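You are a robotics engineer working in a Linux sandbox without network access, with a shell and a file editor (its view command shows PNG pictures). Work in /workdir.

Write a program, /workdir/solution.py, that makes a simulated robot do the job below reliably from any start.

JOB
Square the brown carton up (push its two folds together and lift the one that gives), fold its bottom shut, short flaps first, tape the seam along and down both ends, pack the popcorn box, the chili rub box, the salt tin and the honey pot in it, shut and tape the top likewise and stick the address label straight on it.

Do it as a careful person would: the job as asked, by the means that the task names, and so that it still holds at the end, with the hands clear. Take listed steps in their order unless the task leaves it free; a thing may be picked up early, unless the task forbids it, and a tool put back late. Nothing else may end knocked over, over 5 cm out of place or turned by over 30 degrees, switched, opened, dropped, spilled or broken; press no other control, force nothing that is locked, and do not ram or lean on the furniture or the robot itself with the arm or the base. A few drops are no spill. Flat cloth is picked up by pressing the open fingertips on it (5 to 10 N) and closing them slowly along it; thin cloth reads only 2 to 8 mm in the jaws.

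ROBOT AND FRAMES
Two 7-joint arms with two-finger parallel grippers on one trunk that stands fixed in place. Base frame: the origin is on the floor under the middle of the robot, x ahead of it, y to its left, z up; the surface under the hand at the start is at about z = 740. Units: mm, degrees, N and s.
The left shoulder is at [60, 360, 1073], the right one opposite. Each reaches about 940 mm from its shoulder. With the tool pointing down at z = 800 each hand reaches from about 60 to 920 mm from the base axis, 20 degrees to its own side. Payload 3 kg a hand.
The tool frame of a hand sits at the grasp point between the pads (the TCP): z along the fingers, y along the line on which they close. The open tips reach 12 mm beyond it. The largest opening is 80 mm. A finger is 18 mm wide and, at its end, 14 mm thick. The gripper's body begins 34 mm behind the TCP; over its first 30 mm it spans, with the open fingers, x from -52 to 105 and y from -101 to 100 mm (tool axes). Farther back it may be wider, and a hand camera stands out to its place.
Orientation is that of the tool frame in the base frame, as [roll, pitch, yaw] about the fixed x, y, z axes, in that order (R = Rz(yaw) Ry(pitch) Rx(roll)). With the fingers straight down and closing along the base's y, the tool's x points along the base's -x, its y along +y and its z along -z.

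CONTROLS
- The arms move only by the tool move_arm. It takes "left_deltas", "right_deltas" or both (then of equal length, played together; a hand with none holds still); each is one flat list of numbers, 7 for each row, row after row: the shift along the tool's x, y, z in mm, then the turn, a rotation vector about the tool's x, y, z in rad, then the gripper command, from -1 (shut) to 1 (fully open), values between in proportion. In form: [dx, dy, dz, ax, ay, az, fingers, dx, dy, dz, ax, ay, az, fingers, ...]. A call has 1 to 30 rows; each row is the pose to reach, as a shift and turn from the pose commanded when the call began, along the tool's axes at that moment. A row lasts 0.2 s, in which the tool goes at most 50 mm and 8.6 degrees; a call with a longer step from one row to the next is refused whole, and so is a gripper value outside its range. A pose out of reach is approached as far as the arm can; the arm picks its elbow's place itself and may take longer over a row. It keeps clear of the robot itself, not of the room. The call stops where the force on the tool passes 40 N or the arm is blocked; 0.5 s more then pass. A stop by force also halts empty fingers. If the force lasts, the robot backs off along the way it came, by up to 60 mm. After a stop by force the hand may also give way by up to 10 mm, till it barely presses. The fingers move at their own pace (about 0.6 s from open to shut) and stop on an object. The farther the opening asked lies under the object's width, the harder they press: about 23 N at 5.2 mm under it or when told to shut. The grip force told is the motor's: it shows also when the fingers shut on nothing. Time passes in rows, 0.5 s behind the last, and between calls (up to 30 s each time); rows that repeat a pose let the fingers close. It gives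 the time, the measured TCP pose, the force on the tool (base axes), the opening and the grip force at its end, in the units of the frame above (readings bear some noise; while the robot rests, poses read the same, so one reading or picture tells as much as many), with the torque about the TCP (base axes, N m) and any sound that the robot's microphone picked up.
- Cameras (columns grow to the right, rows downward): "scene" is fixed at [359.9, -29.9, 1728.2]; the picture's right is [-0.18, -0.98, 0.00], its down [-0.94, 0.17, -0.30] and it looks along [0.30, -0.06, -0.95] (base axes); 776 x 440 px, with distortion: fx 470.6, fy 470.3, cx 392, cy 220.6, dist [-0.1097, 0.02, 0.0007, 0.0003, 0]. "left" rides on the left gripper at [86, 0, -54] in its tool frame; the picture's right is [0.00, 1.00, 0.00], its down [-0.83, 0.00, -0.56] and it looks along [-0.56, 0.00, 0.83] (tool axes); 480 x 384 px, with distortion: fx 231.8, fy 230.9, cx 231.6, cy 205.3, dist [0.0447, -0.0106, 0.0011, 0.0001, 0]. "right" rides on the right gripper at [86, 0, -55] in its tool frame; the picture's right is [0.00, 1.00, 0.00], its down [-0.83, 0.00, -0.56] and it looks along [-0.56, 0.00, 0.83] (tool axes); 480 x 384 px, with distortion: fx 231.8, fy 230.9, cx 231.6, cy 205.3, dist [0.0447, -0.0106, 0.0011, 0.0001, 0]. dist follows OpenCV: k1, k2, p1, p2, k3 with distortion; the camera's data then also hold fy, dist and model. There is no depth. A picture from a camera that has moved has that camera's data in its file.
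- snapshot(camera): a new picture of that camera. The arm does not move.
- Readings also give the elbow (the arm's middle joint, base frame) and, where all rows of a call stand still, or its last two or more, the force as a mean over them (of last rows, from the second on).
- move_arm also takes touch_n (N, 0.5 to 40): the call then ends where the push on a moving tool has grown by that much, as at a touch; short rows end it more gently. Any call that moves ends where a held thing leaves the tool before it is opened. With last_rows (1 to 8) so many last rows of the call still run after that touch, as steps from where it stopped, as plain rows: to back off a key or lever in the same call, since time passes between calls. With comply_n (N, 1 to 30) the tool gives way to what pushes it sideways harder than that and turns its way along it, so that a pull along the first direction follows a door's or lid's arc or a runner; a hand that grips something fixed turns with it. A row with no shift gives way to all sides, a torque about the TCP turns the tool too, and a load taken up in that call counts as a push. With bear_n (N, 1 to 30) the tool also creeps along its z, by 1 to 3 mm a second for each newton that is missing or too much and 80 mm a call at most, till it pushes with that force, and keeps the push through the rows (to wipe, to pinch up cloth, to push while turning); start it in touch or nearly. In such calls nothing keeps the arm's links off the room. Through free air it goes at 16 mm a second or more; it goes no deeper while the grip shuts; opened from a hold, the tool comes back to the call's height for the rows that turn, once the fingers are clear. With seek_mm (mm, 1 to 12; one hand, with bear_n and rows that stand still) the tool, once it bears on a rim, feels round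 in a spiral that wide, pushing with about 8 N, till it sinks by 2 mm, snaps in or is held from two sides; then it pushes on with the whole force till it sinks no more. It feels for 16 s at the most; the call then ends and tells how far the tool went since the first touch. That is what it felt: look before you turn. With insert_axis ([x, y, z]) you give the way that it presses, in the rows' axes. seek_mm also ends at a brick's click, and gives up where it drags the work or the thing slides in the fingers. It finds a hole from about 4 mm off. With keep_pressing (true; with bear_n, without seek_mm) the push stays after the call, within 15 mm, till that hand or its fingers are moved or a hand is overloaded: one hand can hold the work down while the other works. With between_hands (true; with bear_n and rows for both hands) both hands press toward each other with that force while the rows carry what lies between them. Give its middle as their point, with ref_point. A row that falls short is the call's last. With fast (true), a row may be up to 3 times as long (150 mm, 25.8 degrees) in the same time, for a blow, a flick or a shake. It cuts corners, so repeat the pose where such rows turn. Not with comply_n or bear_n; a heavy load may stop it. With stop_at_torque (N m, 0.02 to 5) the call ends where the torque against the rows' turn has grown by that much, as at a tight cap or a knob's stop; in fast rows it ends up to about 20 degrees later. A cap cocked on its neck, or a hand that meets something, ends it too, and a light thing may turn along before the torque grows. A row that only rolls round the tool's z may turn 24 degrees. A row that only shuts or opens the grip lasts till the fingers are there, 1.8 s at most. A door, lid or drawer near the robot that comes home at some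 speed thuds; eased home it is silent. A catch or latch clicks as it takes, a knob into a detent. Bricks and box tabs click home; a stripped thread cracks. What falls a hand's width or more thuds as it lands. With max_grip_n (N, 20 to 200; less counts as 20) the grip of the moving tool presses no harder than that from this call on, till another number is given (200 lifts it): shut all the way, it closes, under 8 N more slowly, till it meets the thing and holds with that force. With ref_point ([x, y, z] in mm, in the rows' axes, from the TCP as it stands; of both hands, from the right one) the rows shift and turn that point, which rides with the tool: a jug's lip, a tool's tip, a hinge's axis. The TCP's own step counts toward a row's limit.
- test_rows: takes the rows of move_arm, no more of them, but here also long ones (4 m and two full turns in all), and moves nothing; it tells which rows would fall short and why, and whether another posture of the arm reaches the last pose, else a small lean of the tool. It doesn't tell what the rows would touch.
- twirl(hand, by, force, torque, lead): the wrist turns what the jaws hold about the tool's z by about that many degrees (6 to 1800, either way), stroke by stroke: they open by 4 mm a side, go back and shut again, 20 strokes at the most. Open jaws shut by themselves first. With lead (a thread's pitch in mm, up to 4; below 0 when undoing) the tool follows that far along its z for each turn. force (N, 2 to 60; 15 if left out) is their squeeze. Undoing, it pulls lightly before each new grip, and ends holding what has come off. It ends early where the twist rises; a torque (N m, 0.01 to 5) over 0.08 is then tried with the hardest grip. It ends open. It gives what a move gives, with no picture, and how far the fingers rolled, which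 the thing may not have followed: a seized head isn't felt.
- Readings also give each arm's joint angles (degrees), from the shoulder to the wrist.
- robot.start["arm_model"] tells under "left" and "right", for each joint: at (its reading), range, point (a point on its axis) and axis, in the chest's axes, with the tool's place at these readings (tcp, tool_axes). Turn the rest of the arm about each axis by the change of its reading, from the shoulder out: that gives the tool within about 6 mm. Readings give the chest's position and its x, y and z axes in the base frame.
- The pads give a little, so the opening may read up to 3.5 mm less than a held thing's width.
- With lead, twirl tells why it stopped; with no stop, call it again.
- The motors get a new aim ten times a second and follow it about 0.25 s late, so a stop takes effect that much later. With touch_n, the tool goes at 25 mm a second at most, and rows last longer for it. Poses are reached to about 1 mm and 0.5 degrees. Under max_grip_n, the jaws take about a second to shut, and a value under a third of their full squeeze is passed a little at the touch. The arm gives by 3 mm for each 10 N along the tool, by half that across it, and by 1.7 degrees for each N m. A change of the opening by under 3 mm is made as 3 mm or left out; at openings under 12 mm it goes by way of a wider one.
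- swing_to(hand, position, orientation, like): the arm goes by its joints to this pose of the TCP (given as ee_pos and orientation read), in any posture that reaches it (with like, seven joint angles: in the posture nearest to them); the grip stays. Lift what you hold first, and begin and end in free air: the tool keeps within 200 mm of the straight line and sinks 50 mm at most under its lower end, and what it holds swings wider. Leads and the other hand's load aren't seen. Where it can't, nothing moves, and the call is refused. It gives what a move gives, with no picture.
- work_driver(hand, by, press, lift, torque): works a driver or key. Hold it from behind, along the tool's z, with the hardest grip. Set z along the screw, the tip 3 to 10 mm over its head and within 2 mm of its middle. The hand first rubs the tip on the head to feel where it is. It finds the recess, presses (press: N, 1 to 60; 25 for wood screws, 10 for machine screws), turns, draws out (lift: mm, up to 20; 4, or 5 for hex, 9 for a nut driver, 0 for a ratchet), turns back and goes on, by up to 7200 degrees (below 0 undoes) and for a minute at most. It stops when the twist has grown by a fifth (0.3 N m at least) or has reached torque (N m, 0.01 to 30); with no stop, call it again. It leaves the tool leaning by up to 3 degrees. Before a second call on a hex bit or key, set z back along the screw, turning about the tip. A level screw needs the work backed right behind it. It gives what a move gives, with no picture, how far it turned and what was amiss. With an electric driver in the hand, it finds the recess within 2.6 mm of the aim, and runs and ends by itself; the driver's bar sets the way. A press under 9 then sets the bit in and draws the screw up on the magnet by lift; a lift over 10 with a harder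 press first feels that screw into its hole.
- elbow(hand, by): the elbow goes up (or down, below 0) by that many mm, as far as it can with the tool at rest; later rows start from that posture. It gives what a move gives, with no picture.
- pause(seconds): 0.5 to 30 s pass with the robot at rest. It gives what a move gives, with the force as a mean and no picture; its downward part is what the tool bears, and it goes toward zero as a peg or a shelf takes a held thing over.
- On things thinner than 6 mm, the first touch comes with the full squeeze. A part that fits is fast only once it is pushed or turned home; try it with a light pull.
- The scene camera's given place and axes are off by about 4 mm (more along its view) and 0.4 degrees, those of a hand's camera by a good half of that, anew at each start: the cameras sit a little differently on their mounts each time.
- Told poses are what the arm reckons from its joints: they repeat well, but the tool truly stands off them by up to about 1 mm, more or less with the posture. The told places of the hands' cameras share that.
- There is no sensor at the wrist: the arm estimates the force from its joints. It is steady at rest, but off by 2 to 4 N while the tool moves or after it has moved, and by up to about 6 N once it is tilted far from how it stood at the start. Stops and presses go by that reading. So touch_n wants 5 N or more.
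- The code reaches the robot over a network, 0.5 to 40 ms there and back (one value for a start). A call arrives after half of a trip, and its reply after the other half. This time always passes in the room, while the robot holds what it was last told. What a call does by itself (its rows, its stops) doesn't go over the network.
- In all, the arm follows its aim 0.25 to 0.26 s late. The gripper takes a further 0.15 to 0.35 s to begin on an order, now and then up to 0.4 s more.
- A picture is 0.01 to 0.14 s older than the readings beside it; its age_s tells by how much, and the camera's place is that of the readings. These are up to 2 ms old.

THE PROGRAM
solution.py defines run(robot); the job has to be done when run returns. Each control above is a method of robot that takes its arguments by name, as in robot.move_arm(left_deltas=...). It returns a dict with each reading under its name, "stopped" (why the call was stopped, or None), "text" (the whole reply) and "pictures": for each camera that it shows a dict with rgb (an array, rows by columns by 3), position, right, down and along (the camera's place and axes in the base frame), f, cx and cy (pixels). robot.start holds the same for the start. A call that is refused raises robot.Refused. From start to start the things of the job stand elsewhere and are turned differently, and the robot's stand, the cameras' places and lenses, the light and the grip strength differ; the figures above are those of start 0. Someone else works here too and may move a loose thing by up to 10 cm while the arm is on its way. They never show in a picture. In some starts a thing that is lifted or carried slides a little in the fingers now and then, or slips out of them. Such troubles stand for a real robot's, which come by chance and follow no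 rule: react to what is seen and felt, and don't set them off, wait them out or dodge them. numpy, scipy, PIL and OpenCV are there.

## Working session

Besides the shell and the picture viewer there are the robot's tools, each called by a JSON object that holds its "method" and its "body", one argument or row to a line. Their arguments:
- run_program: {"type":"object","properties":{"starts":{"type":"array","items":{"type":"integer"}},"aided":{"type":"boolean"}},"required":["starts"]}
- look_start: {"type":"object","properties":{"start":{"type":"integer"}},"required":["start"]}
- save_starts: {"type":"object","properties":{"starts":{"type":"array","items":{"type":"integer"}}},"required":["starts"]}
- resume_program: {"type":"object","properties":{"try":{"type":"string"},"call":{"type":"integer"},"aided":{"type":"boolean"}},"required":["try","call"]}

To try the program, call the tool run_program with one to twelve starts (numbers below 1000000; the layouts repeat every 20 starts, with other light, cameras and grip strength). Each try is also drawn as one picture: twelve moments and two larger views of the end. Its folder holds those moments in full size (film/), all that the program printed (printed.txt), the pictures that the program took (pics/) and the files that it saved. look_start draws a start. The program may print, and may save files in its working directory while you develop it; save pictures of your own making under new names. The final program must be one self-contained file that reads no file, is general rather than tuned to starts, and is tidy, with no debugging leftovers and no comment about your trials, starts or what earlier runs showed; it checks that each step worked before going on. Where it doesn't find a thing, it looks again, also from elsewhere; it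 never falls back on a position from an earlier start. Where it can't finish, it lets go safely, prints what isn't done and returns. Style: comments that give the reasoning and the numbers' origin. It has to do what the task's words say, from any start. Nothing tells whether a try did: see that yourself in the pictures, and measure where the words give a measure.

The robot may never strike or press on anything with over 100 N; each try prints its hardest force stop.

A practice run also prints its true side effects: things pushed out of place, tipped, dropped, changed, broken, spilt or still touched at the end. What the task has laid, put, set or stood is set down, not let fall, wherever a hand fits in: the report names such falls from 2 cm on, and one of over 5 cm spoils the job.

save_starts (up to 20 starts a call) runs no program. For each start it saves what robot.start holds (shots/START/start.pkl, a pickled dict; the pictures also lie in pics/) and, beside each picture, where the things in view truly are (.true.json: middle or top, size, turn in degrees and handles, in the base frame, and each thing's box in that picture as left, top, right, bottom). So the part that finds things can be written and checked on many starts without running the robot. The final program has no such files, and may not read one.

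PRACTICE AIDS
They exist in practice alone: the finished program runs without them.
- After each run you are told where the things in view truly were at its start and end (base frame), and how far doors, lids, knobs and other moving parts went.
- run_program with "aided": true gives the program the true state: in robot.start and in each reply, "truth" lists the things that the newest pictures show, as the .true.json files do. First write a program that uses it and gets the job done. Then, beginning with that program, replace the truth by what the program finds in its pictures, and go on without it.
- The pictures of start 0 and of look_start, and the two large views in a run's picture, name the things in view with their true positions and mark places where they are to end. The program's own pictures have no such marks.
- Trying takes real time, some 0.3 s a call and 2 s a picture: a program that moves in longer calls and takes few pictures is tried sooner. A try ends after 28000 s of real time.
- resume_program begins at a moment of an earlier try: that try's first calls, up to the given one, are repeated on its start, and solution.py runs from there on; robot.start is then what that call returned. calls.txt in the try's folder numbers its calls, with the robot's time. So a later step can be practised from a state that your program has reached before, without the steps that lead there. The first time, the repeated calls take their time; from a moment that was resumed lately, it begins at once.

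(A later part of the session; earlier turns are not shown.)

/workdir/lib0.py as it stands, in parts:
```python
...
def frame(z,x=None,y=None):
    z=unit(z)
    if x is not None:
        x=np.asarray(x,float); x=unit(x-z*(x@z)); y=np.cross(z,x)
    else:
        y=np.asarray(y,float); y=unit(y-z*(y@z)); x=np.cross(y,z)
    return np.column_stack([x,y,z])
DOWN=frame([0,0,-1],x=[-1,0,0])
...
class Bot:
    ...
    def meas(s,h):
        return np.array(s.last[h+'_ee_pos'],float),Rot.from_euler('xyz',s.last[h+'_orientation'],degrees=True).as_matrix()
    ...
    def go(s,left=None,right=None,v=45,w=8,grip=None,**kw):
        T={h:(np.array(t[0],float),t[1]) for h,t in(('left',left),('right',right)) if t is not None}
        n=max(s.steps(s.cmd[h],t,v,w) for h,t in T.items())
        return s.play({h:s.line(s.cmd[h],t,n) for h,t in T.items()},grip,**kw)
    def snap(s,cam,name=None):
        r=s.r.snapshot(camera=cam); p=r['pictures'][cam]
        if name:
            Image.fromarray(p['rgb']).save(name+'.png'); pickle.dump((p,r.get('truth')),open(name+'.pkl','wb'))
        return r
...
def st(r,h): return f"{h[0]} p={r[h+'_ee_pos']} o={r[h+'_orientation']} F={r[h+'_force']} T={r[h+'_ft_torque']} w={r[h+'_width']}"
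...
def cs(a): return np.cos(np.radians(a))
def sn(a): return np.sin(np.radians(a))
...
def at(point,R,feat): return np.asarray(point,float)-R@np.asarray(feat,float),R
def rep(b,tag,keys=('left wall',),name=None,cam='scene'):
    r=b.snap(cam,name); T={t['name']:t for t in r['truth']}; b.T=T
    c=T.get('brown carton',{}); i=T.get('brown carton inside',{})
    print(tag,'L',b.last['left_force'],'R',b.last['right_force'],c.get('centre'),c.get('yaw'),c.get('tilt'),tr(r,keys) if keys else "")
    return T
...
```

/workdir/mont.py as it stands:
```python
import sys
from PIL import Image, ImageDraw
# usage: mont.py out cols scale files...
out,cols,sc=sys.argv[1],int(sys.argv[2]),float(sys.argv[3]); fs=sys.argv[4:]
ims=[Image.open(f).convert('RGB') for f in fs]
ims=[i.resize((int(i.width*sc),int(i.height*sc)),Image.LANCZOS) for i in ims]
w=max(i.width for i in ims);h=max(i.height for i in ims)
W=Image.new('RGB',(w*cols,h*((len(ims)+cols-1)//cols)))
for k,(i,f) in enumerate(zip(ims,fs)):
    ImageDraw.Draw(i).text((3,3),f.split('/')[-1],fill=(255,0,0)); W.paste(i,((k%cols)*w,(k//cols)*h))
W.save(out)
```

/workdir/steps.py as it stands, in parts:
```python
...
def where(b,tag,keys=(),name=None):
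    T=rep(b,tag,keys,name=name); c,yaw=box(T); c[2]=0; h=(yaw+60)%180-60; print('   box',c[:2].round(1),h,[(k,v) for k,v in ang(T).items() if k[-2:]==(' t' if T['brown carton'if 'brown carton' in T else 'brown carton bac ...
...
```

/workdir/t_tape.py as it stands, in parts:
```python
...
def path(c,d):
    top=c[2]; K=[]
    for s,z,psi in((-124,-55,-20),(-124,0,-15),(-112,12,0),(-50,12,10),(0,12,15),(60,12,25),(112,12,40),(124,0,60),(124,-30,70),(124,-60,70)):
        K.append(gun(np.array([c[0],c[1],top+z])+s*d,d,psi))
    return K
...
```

View /workdir/start0/pics/000_scene.png

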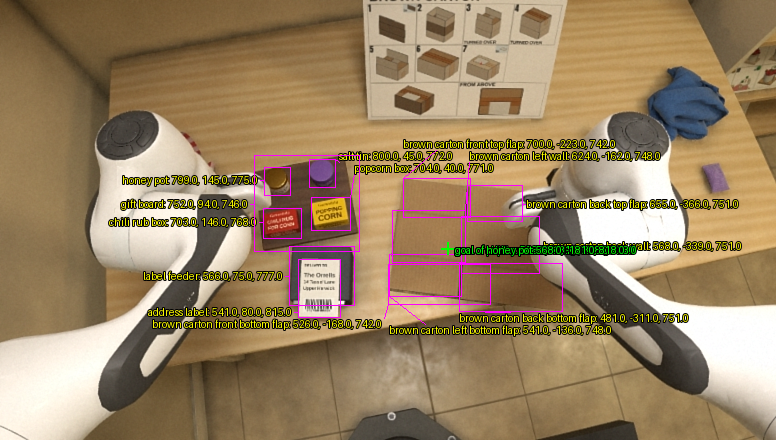

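```bash
cd /workdir; ls -t v | head -40 | tr '\n' ' '; ls runs/054_start14; tail -5 runs/054_start14/calls.txt; cat runs/054_start14/printed.txt
```

```text
m1.png m2.png s3.png s2.png s1.png s0.png sheet18.png sheet12.png sheet6.png sheet0.png calls.txt
film
film.png
l0.pkl
l0.png
pics
printed.txt
r0.pkl
r0.png
r1.pkl
r1.png
r2.pkl
r2.png
r3.pkl
r3.png
r4.pkl
r4.png
r5.pkl
r5.png
r6.pkl
r6.png
solution.py
520 789.9 s snapshot
521 791.0 s move_arm
522 791.0 s snapshot
523 791.0 s snapshot
524 791.2 s snapshot
s L [1.7, -1.3, -1.6] R [-1.8, -0.8, 1.0] [628.0, -309.0, 795.0] -169.0 90 
   box [ 611.9 -233.7] 11.0 [('back t', 90), ('front t', 90), ('right t', 90), ('left t', 90)]
('qL', [49, -4, -3, 150, -111, 43, 54], 'qR', [-81, 8, 69, 118, -8, 60, -9])
('qL', [47, 22, -2, 140, -126, 49, 74], 'qR', [-73, 66, 48, 98, 41, 91, 47])
l p=[481.2, 59.6, 830.2] o=[117.0, 0.2, 89.9] F=[-4.2, 3.7, 11.3] T=[-0.17, -0.56, 0.25] w=0.8
up L [1.4, -0.4, -1.6] R [0.6, -0.7, 0.8] [628.0, -309.0, 795.0] -169.0 90 address label@[544.0, 60.0, 935.0] y-90.0 t42; label feeder@[563.0, 60.0, 777.0] y-90.0 t0
over L [2.1, 0.3, 0.3] R [1.8, 1.9, -0.7] [628.0, -309.0, 795.0] -169.0 90 address label@[639.0, -265.0, 950.0] y-79.0 t42; label feeder@[563.0, 60.0, 777.0] y-90.0 t0
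('qL', [55, 52, 7, 64, -76, 64, 17], 'qR', [-73, 66, 48, 98, 41, 91, 47])
78 L [1.2, -0.2, -0.5] R [2.3, 1.2, -1.0] [628.0, -309.0, 795.0] -169.0 90 address label@[639.0, -265.0, 898.0] y-79.0 t42
68 L [1.3, -0.1, -0.4] R [2.3, 1.2, -1.0] [628.0, -309.0, 795.0] -169.0 90 address label@[639.0, -265.0, 888.0] y-79.0 t42
54 L [2.6, 0.6, -0.1] R [2.2, 1.1, -1.0] [628.0, -309.0, 795.0] -169.0 90 address label@[632.0, -267.0, 879.0] y-79.0 t33
40 L [1.3, -0.1, -0.4] R [2.4, 1.5, -0.8] [628.0, -309.0, 795.0] -169.0 90 address label@[627.0, -268.0, 873.0] y-79.0 t24
30 L [2.4, -0.1, -0.7] R [2.4, 1.5, -0.8] [628.0, -309.0, 795.0] -169.0 90 address label@[624.0, -268.0, 868.0] y-79.0 t15
22 L [1.8, -0.7, 0.2] R [2.4, 1.5, -0.8] [625.0, -311.0, 795.0] -169.0 90 address label@[621.0, -269.0, 864.0] y-79.0 t1
('qL', [50, 59, 13, 62, -66, 59, 13], 'qR', [-73, 66, 48, 98, 41, 91, 47])
```

```bash
cd /workdir; python -c "
from vis0 import *
import pickle
s=pickle.load(open('shots/0/start.pkl','rb')); p=s['pictures']['scene']
im=Image.fromarray(p['rgb']).crop((360,0,570,125)).resize((1050,625),Image.LANCZOS); im.save('v/leaf.png')
"; python mont.py v/m1.png 3 1 runs/054_start14/r{0,3,4,5,6}.png runs/054_start14/l0.png
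```

```text
(no output)
```

View /workdir/v/leaf.png

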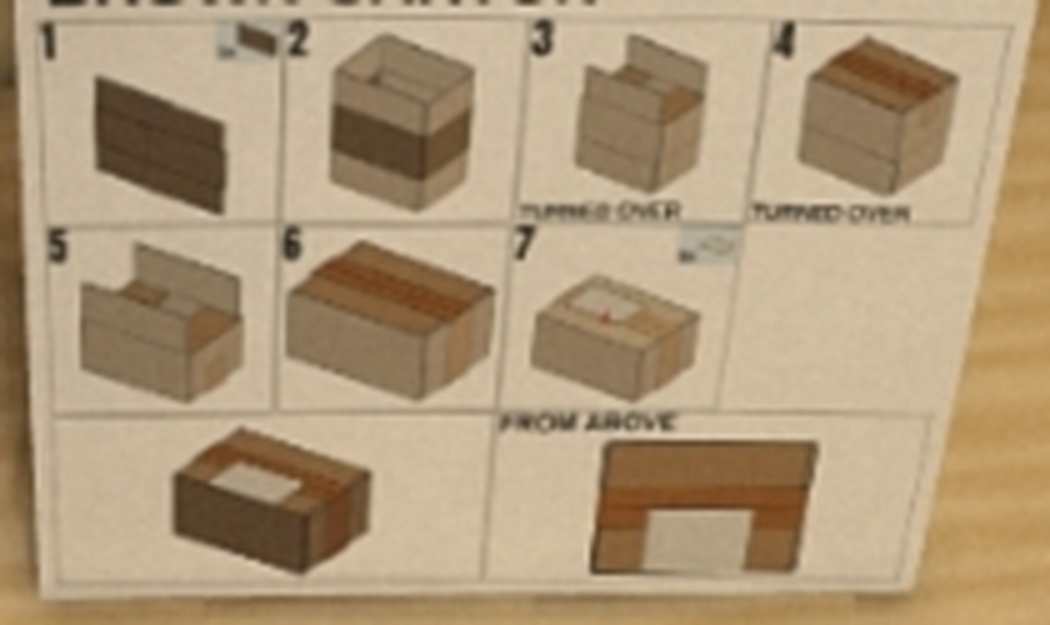

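View /workdir/v/m1.png

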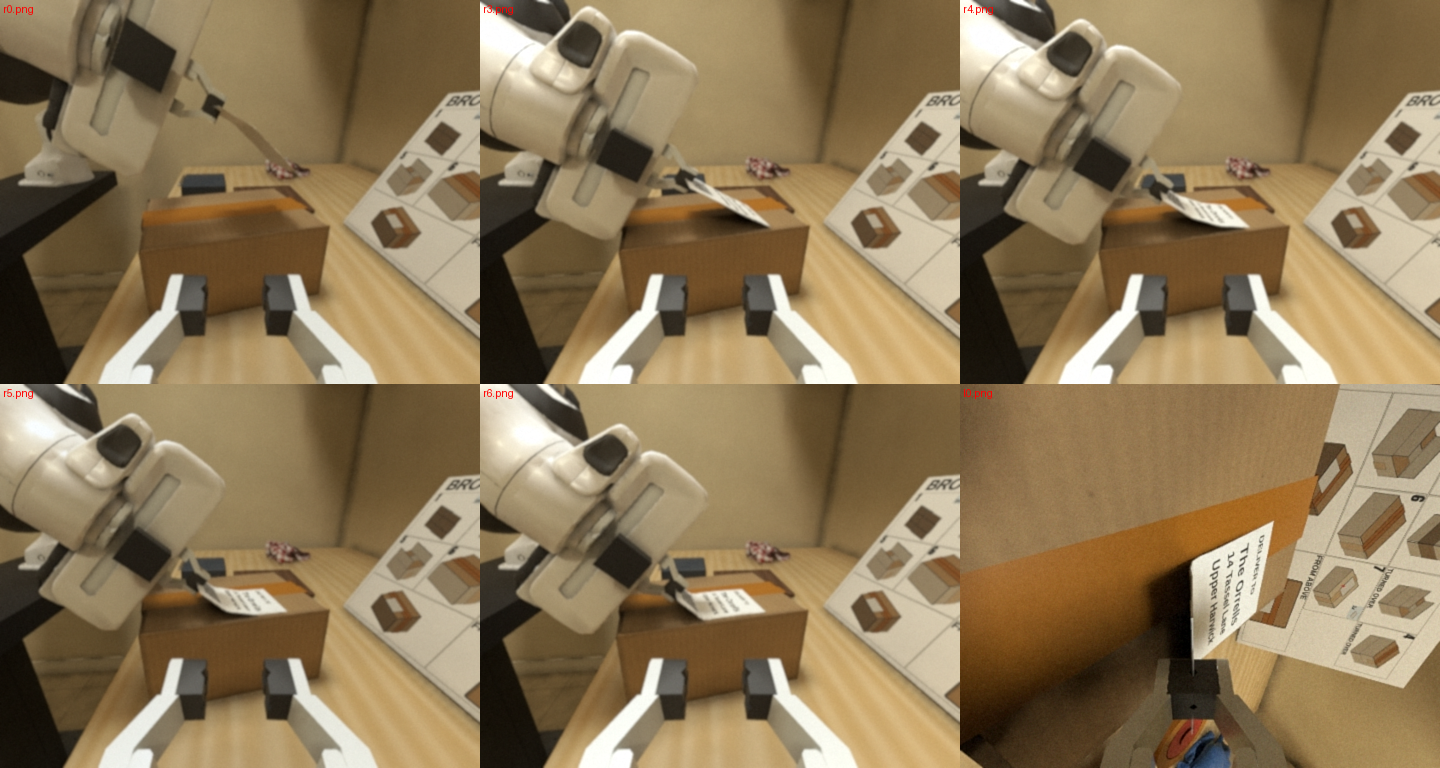

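```bash
cd /workdir; cat > solution.py <<'E'
import sys; sys.path.insert(0,'/workdir')
from steps import *
def run(robot):
    b=Bot(robot); b.last=robot.pause(seconds=0.5); b.g={'left':-1,'right':-0.4}
    b.cmd['left']=b.meas('left')
    c,e,n,h=where(b,'s'); c[2]=849.5; o=c-n*36
    def P(o,f,a,z,tau): return at(o+f*a+Z*z,frame(f*cs(tau)-Z*sn(tau),x=np.cross(Z,f)),[0,0,12])
    b.grip('left',-0.6,5); rep(b,'open',('address',)); b.snap('right','r0'); print(st(b.last,'left'))
    for i,(a,z,t) in enumerate(((-48,25,45),(-58,32,45),(-70,42,45),(-90,70,45))):
        b.go(left=P(o,e,a,z,t),v=3); rep(b,f'{z}',('address',)); b.snap('right',f'r{i+1}')
    b.go(left=P(o,e,-90,150,45)); b.go(left=([520,150,1050],DOWN))
    rep(b,'free',('address',)); b.snap('right','r5')
E
```

```text
(no output)
```

{"method": "resume_program", "body": {
  "try": "054_start14",
  "call": 524,
  "aided": true
}}

```text
start 14: the program ran to its end; ended at 807 s after 21 calls; force stops 0; side effects: none; picture: runs/055_start14/film.png
truly, at the start (base frame, mm): brown carton middle [629.0, -185.0, 742.0], turned -90.0 degrees; popcorn box middle [700.0, 32.0, 771.0], turned -90.0 degrees; brown carton inside top [581.0, -185.0, 818.0], turned -90.0 degrees; chili rub box middle [700.0, 138.0, 768.0], turned -90.0 degrees; salt tin middle [796.0, 35.0, 772.0], turned -90.0 degrees; honey pot middle [796.0, 135.0, 775.0], turned -90.0 degrees; address label middle [537.0, 60.0, 815.0], turned -90.0 degrees; brown carton back wall middle [629.0, -335.0, 751.0], turned to 178.0 degrees (shut 90.0, open 0.0); brown carton back bottom flap middle [537.0, -335.0, 751.0], turned to 0.0 degrees (shut 90.0, open 0.0); brown carton back top flap middle [720.0, -335.0, 751.0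], turned to 0.0 degrees (shut 90.0, open 0.0); brown carton front bottom flap middle [537.0, -185.0, 742.0], turned to 0.0 degrees (shut 90.0, open 0.0); label feeder middle [563.0, 60.0, 777.0], turned -90.0 degrees; brown carton left bottom flap middle [541.0, -150.0, 748.0], turned to 0.0 degrees (shut 90.0, open 0.0); brown carton left wall middle [629.0, -150.0, 748.0], turned to 2.0 degrees (shut 90.0, open 0.0); brown carton front top flap middle [720.0, -185.0, 742.0], turned to 0.0 degrees (shut 90.0, open 0.0); red tape gun middle [659.0, -559.0, 769.0], turned 0.0 degrees
truly, at the end (base frame, mm): brown carton middle [625.0, -311.0, 795.0], turned -169.0 degrees; address label middle [616.0, -270.0, 850.0], turned -79.0 degrees; red tape gun middle [660.0, -560.0, 769.0], turned 0.0 degrees; brown carton front top flap middle [618.0, -273.0, 848.0], turned to 90.2 degrees (shut 90.0, open 0.0); brown carton right top flap middle [537.0, -248.0, 844.0], turned to 89.9 degrees (shut 90.0, open 0.0); brown carton right wall middle [500.0, -256.0, 795.0], turned to 88.9 degrees (shut 90.0, open 0.0); brown carton left top flap middle [682.0, -222.0, 844.0], turned to 89.9 degrees (shut 90.0, open 0.0); brown carton back top flap middle [601.0, -198.0, 848.0], turned to 90.2 degrees (shut 90.0, open 0.0); label feeder middle [563.0, 60.0, 777.0], turned -90.0 degrees; brown carton left wall middle [720.0, -215.0, 795.0], turned to 88.9 degrees (shut 90.0, open 0.0); brown carton back wall middle [594.0, -160.0, 795.0], turned to 91.1 degrees (shut 90.0, open 0.0); gift board middle [748.0, 85.0, 746.0], turned -90.0 degrees; carton leaflet middle [978.0, -290.0, 873.0], turned -90.0 degrees
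truly, parts that move: brown carton back wall turns from 90 (shut) to 0 (open) degrees: 178 at the start, 91.1 to 178 on the way, 91.1 at the end; brown carton back bottom flap turns from 90 (shut) to 0 (open) degrees: 0 at the start, 0 to 90 on the way, 90 at the end; brown carton back top flap turns from 90 (shut) to 0 (open) degrees: 0 at the start, 0 to 90.3 on the way, 90.2 at the end; brown carton front bottom flap turns from 90 (shut) to 0 (open) degrees: 0 at the start, 0 to 90 on the way, 90 at the end; brown carton left bottom flap turns from 90 (shut) to 0 (open) degrees: 0 at the start, 0 to 0 on the way, 0 at the end; brown carton left wall turns from 90 (shut) to 0 (open) degrees: 2 at the start, 2 to 88.9 on the way, 88.9 at the end; brown carton front top flap turns from 90 (shut) to 0 (open) degrees: 0 at the start, 0 to 90.3 on the way, 90.2 at the end; brown carton right top flap turns from 90 (shut) to 0 (open) degrees: 90 at the start, 89.9 to 90 on the way, 89.9 at the end
s L [2.0, -0.8, 0.4] R [2.2, 1.4, -0.8] [625.0, -311.0, 795.0] -169.0 90 
   box [ 608.9 -235.7] 11.0 [('right t', 90), ('front t', 90), ('back t', 90), ('left t', 90)]
open L [1.8, -0.7, 0.3] R [2.4, 1.3, -0.8] [625.0, -311.0, 795.0] -169.0 90 address label@[619.0, -270.0, 862.0] y-79.0 t5
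l p=[569.6, -279.1, 880.2] o=[135.1, 0.0, 100.8] F=[1.8, -0.7, 0.3] T=[0.0, 0.14, 0.05] w=16.2
25 L [2.0, -0.3, 0.5] R [2.5, 1.4, -0.9] [625.0, -311.0, 795.0] -169.0 90 address label@[617.0, -270.0, 860.0] y-79.0 t9
32 L [1.7, -0.2, -0.1] R [2.8, 1.6, -0.8] [625.0, -311.0, 795.0] -169.0 90 address label@[616.0, -270.0, 850.0] y-79.0 t0
42 L [2.5, 0.2, -1.3] R [2.8, 1.7, -0.9] [625.0, -311.0, 795.0] -169.0 90 address label@[616.0, -270.0, 850.0] y-79.0 t0
70 L [0.6, -0.5, -0.9] R [3.1, 1.7, -0.6] [625.0, -311.0, 795.0] -169.0 90 address label@[616.0, -270.0, 850.0] y-79.0 t0
free L [0.6, -3.0, 0.0] R [1.6, 0.1, 0.1] [625.0, -311.0, 795.0] -169.0 90 address label@[616.0, -270.0, 850.0] y-79.0 t0
```

```bash
cd /workdir; python mont.py v/m1.png 3 1 runs/055_start14/r{0,1,2,3,4,5}.png
```

```text
(no output)
```

View /workdir/v/m1.png

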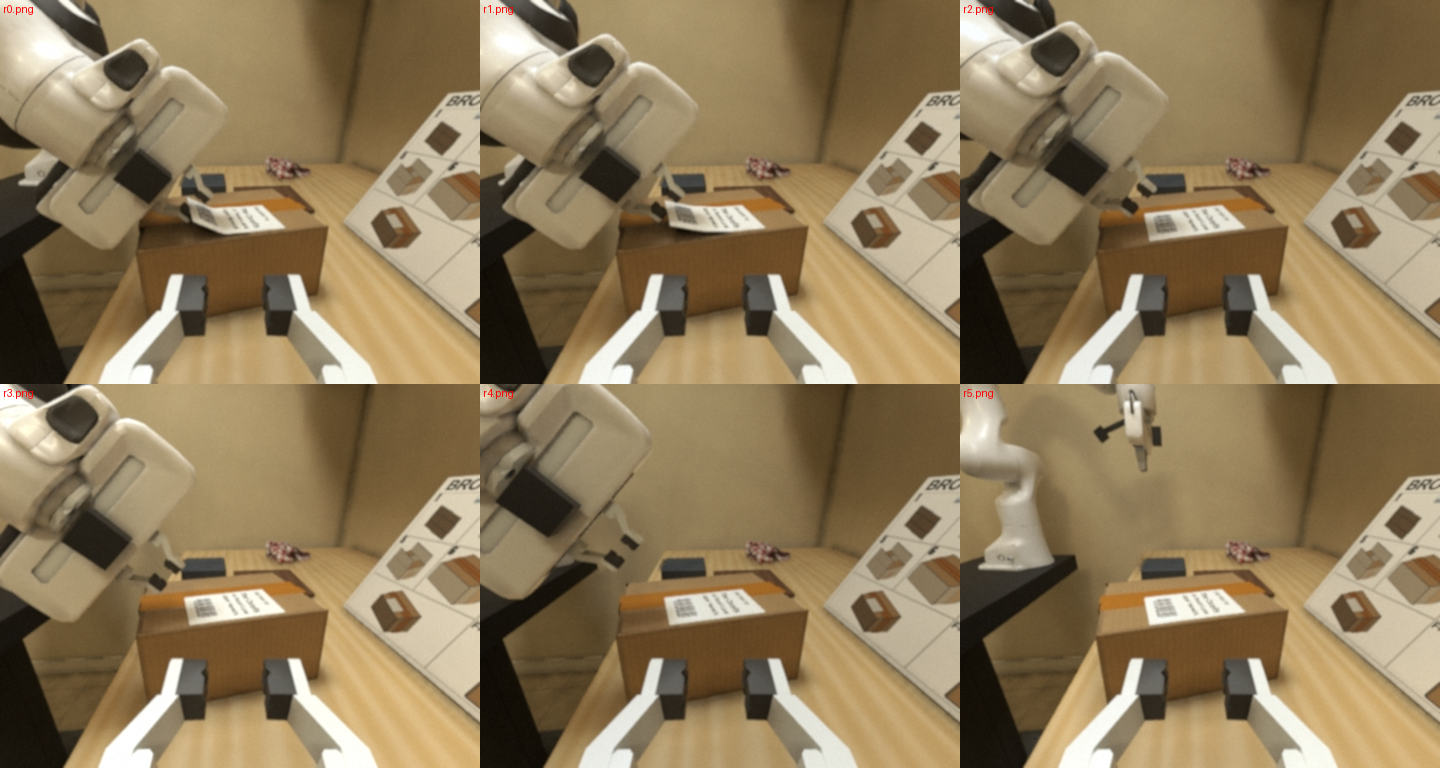

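```bash
cd /workdir; python mont.py v/m1.png 4 0.62 $(for i in $(seq 0 19); do echo shots/$i/pics/000_scene.png; done); ls shots/3 shots/3/pics; python - <<'E'
import json,glob
for i in range(20):
    T={}
    for f in glob.glob(f'shots/{i}/pics/*.true.json'):
        for t in json.load(open(f))['things']: T[t['name']]=t
    print(i,[(k[:14],v.get('centre',v.get('top')),v.get('yaw')) for k,v in T.items() if not any(w in k for w in('carton ','popcorn','chili','salt','honey','label','board')) or 'leaf' in k])
E
```

```text
shots/3:
pics
start.pkl

shots/3/pics:
000_left.json
000_left.png
000_left.true.json
000_right.json
000_right.png
000_right.true.json
000_scene.json
000_scene.png
000_scene.true.json
0 [('brown carton', [613.0, -196.0, 742.0], -108.0)]
1 [('brown carton', [680.0, -177.0, 742.0], -110.0)]
2 [('brown carton', [612.0, -204.0, 742.0], -107.0)]
3 [('brown carton', [612.0, -211.0, 742.0], -81.0)]
4 [('brown carton', [614.0, -172.0, 742.0], -104.0)]
5 [('brown carton', [680.0, -177.0, 742.0], -126.0)]
6 [('brown carton', [645.0, -200.0, 742.0], -74.0), ('napkin', [883.0, 410.0, 762.0], None)]
7 [('brown carton', [670.0, -190.0, 742.0], -100.0)]
8 [('brown carton', [569.0, -193.0, 742.0], -75.0)]
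9 [('brown carton', [604.0, -187.0, 742.0], -97.0), ('red tape gun', [659.0, -544.0, 769.0], -5.0)]
10 [('brown carton', [650.0, -186.0, 742.0], -121.0)]
11 [('brown carton', [634.0, -165.0, 742.0], -80.0)]
12 [('napkin', [883.0, 410.0, 762.0], None)]
13 [('brown carton', [678.0, -187.0, 742.0], -100.0)]
14 [('brown carton', [629.0, -185.0, 742.0], -90.0), ('red tape gun', [659.0, -559.0, 769.0], 0.0)]
15 [('brown carton', [616.0, -185.0, 742.0], -81.0), ('red tape gun', [657.0, -564.0, 769.0], 7.0)]
16 [('brown carton', [624.0, -167.0, 742.0], -99.0)]
17 [('brown carton', [623.0, -195.0, 742.0], -102.0)]
18 [('brown carton', [585.0, -218.0, 742.0], -96.0)]
19 [('brown carton', [658.0, -201.0, 742.0], -83.0)]
```

View /workdir/v/m1.png

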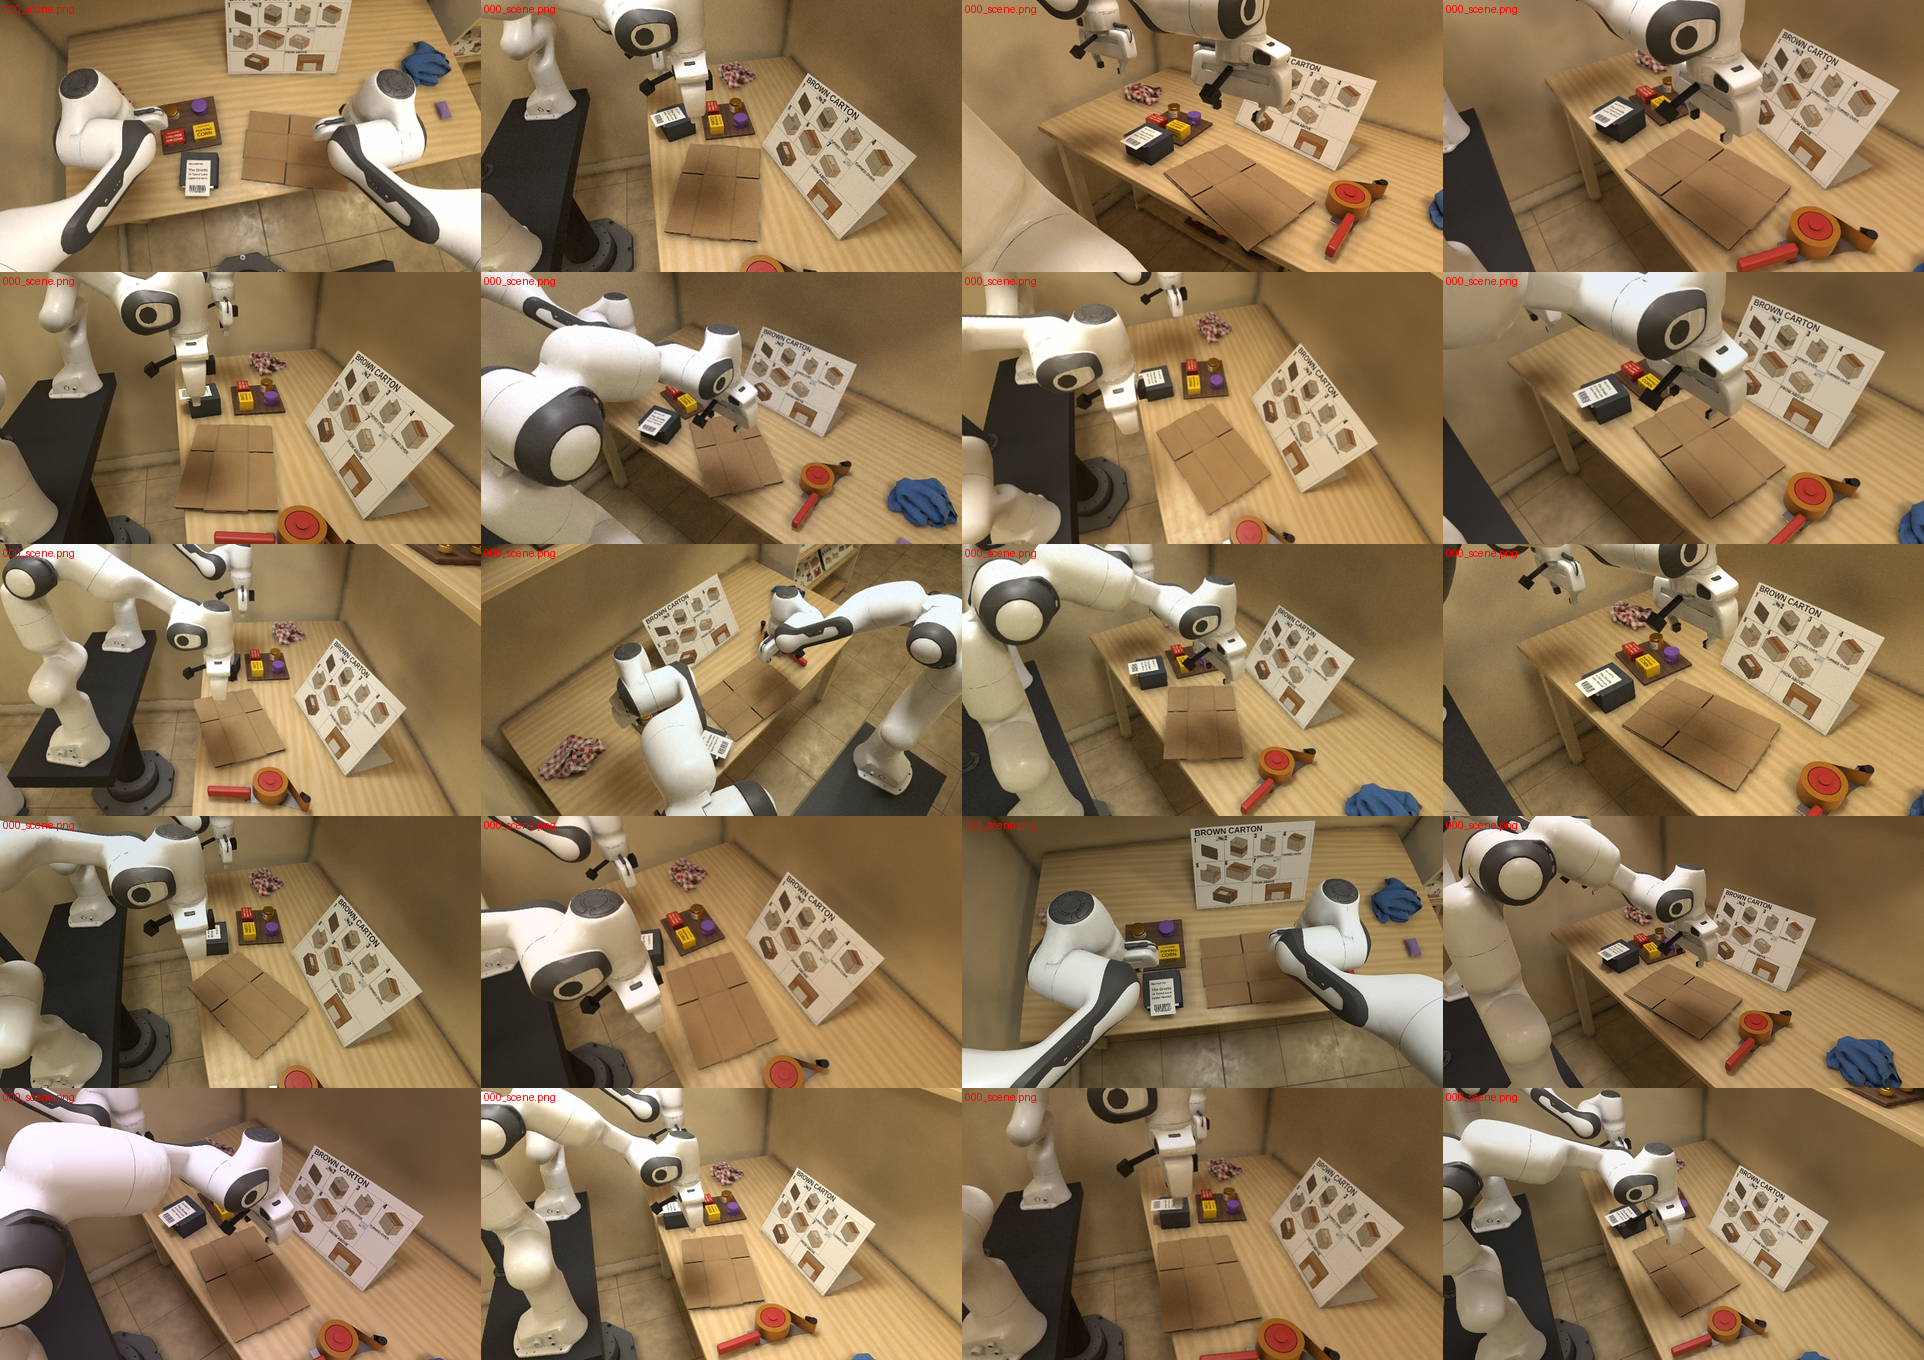

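```bash
cd /workdir; df -h . | tail -1; du -sh runs; python - <<'E'
import json,glob,pickle
T={}
for f in glob.glob('shots/14/pics/*.true.json'):
    for t in json.load(open(f))['things']: T[t['name']]=t
for k,v in T.items(): print({a:b for a,b in v.items() if a not in('box',)})
p,tr=pickle.load(open('runs/052_start14/taped.pkl','rb'))
for t in tr: print({a:b for a,b in t.items() if a in('name','centre','top','size','yaw','now')})
E
ls runs/054_start14/pics | head -5; grep -c . runs/054_start14/calls.txt
```

```text
/dev/vda        252G  2.2G   79G   3% /
733M	runs
{'name': 'brown carton', 'centre': [629.0, -185.0, 742.0], 'size': [220.0, 106.0, 4.0], 'yaw': -90.0, 'tilt': 0, 'foot_top_z': [740.0, 743.0]}
{'name': 'popcorn box', 'centre': [700.0, 32.0, 771.0], 'size': [72.0, 50.0, 38.0], 'yaw': -90.0, 'tilt': 0, 'foot_top_z': [752.0, 790.0]}
{'name': 'brown carton inside', 'top': [581.0, -185.0, 818.0], 'size': [208.0, 138.0], 'yaw': -90.0}
{'name': 'chili rub box', 'centre': [700.0, 138.0, 768.0], 'size': [72.0, 46.0, 32.0], 'yaw': -90.0, 'tilt': 0, 'foot_top_z': [752.0, 784.0]}
{'name': 'salt tin', 'centre': [796.0, 35.0, 772.0], 'size': [53.0, 53.0, 40.0], 'yaw': -90.0, 'tilt': 0, 'foot_top_z': [752.0, 792.0]}
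{'name': 'honey pot', 'centre': [796.0, 135.0, 775.0], 'size': [49.0, 49.0, 46.0], 'yaw': -90.0, 'tilt': 0, 'foot_top_z': [752.0, 798.0]}
{'name': 'address label', 'centre': [537.0, 60.0, 815.0], 'size': [76.0, 114.0, 0.0], 'yaw': -90.0, 'tilt': 0, 'foot_top_z': [814.0, 816.0]}
{'name': 'brown carton back wall', 'centre': [629.0, -335.0, 751.0], 'moves': 'turns', 'axis': [-1.0, 0.0, 0.0], 'pivot': [629.0, -445.0, 749.0], 'now': 178.0, 'shut_open': [90.0, 0.0]}
{'name': 'brown carton back bottom flap', 'centre': [537.0, -335.0, 751.0], 'handles': [[508.0, -370.0, 751.0]], 'moves': 'turns', 'axis': [0.0, -1.0, 0.0], 'pivot': [575.0, -335.0, 751.0], 'now': 0.0, 'shut_open': [90.0, 0.0]}
{'name': 'brown carton back top flap', 'centre': [720.0, -335.0, 751.0], 'handles': [[750.0, -335.0, 751.0]], 'moves': 'turns', 'axis': [0.0, 1.0, 0.0], 'pivot': [682.0, -335.0, 751.0], 'now': 0.0, 'shut_open': [90.0, 0.0]}
{'name': 'brown carton front bottom flap', 'centre': [537.0, -185.0, 742.0], 'handles': [[507.0, -149.0, 742.0]], 'moves': 'turns', 'axis': [0.0, 1.0, 0.0], 'pivot': [575.0, -185.0, 742.0], 'now': 0.0, 'shut_open': [90.0, 0.0]}
{'name': 'label feeder', 'centre': [563.0, 60.0, 777.0], 'size': [120.0, 118.0, 75.0], 'yaw': -90.0, 'tilt': 0, 'foot_top_z': [740.0, 815.0]}
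{'name': 'brown carton left bottom flap', 'centre': [541.0, -150.0, 748.0], 'handles': [[511.0, -174.0, 749.0]], 'moves': 'turns', 'axis': [0.0, -1.0, 0.03], 'pivot': [579.0, -150.0, 748.0], 'now': 0.0, 'shut_open': [90.0, 0.0]}
{'name': 'brown carton left wall', 'centre': [629.0, -150.0, 748.0], 'moves': 'turns', 'axis': [-1.0, 0.0, 0.0], 'pivot': [629.0, -225.0, 749.0], 'now': 2.0, 'shut_open': [90.0, 0.0]}
{'name': 'brown carton front top flap', 'centre': [720.0, -185.0, 742.0], 'handles': [[750.0, -185.0, 742.0]], 'moves': 'turns', 'axis': [0.0, -1.0, 0.0], 'pivot': [682.0, -185.0, 742.0], 'now': 0.0, 'shut_open': [90.0, 0.0]}
{'name': 'red tape gun', 'centre': [659.0, -559.0, 769.0], 'size': [307.0, 125.0, 58.0], 'yaw': 0.0, 'tilt': 0, 'foot_top_z': [740.0, 798.0], 'handles': [[565.0, -577.0, 769.0]]}
{'name': 'brown carton', 'centre': [628.0, -309.0, 795.0], 'size': [220.0, 106.0, 4.0], 'yaw': -169.0}
{'name': 'popcorn box', 'centre': [621.0, -281.0, 764.0], 'size': [72.0, 50.0, 38.0], 'yaw': -168.0}
{'name': 'salt tin', 'centre': [620.0, -276.0, 803.0], 'size': [53.0, 53.0, 40.0], 'yaw': -169.0}
{'name': 'address label', 'centre': [537.0, 60.0, 815.0], 'size': [76.0, 114.0, 0.0], 'yaw': -90.0}
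{'name': 'red tape gun', 'centre': [561.0, -543.0, 1100.0], 'size': [307.0, 125.0, 58.0], 'yaw': 0.0}
{'name': 'brown carton back top flap', 'centre': [604.0, -196.0, 848.0], 'now': 90.3}
{'name': 'brown carton front top flap', 'centre': [621.0, -272.0, 848.0], 'now': 90.3}
{'name': 'brown carton right top flap', 'centre': [540.0, -247.0, 844.0], 'now': 90.0}
{'name': 'brown carton left top flap', 'centre': [685.0, -221.0, 844.0], 'now': 90.0}
{'name': 'brown carton back wall', 'centre': [597.0, -159.0, 795.0], 'now': 91.1}
{'name': 'brown carton right wall', 'centre': [502.0, -255.0, 795.0], 'now': 88.9}
{'name': 'brown carton left wall', 'centre': [722.0, -213.0, 795.0], 'now': 88.9}
{'name': 'brown carton back bottom flap', 'centre': [604.0, -196.0, 742.0], 'now': 90.0}
{'name': 'brown carton right bottom flap', 'centre': [540.0, -247.0, 745.0], 'now': 89.7}
{'name': 'label feeder', 'centre': [563.0, 60.0, 777.0], 'size': [120.0, 118.0, 75.0], 'yaw': -90.0}
{'name': 'gift board', 'centre': [748.0, 85.0, 746.0], 'size': [210.0, 190.0, 12.0], 'yaw': -90.0}
565_scene.json
565_scene.png
567_scene.json
567_scene.png
576_scene.json
524
```

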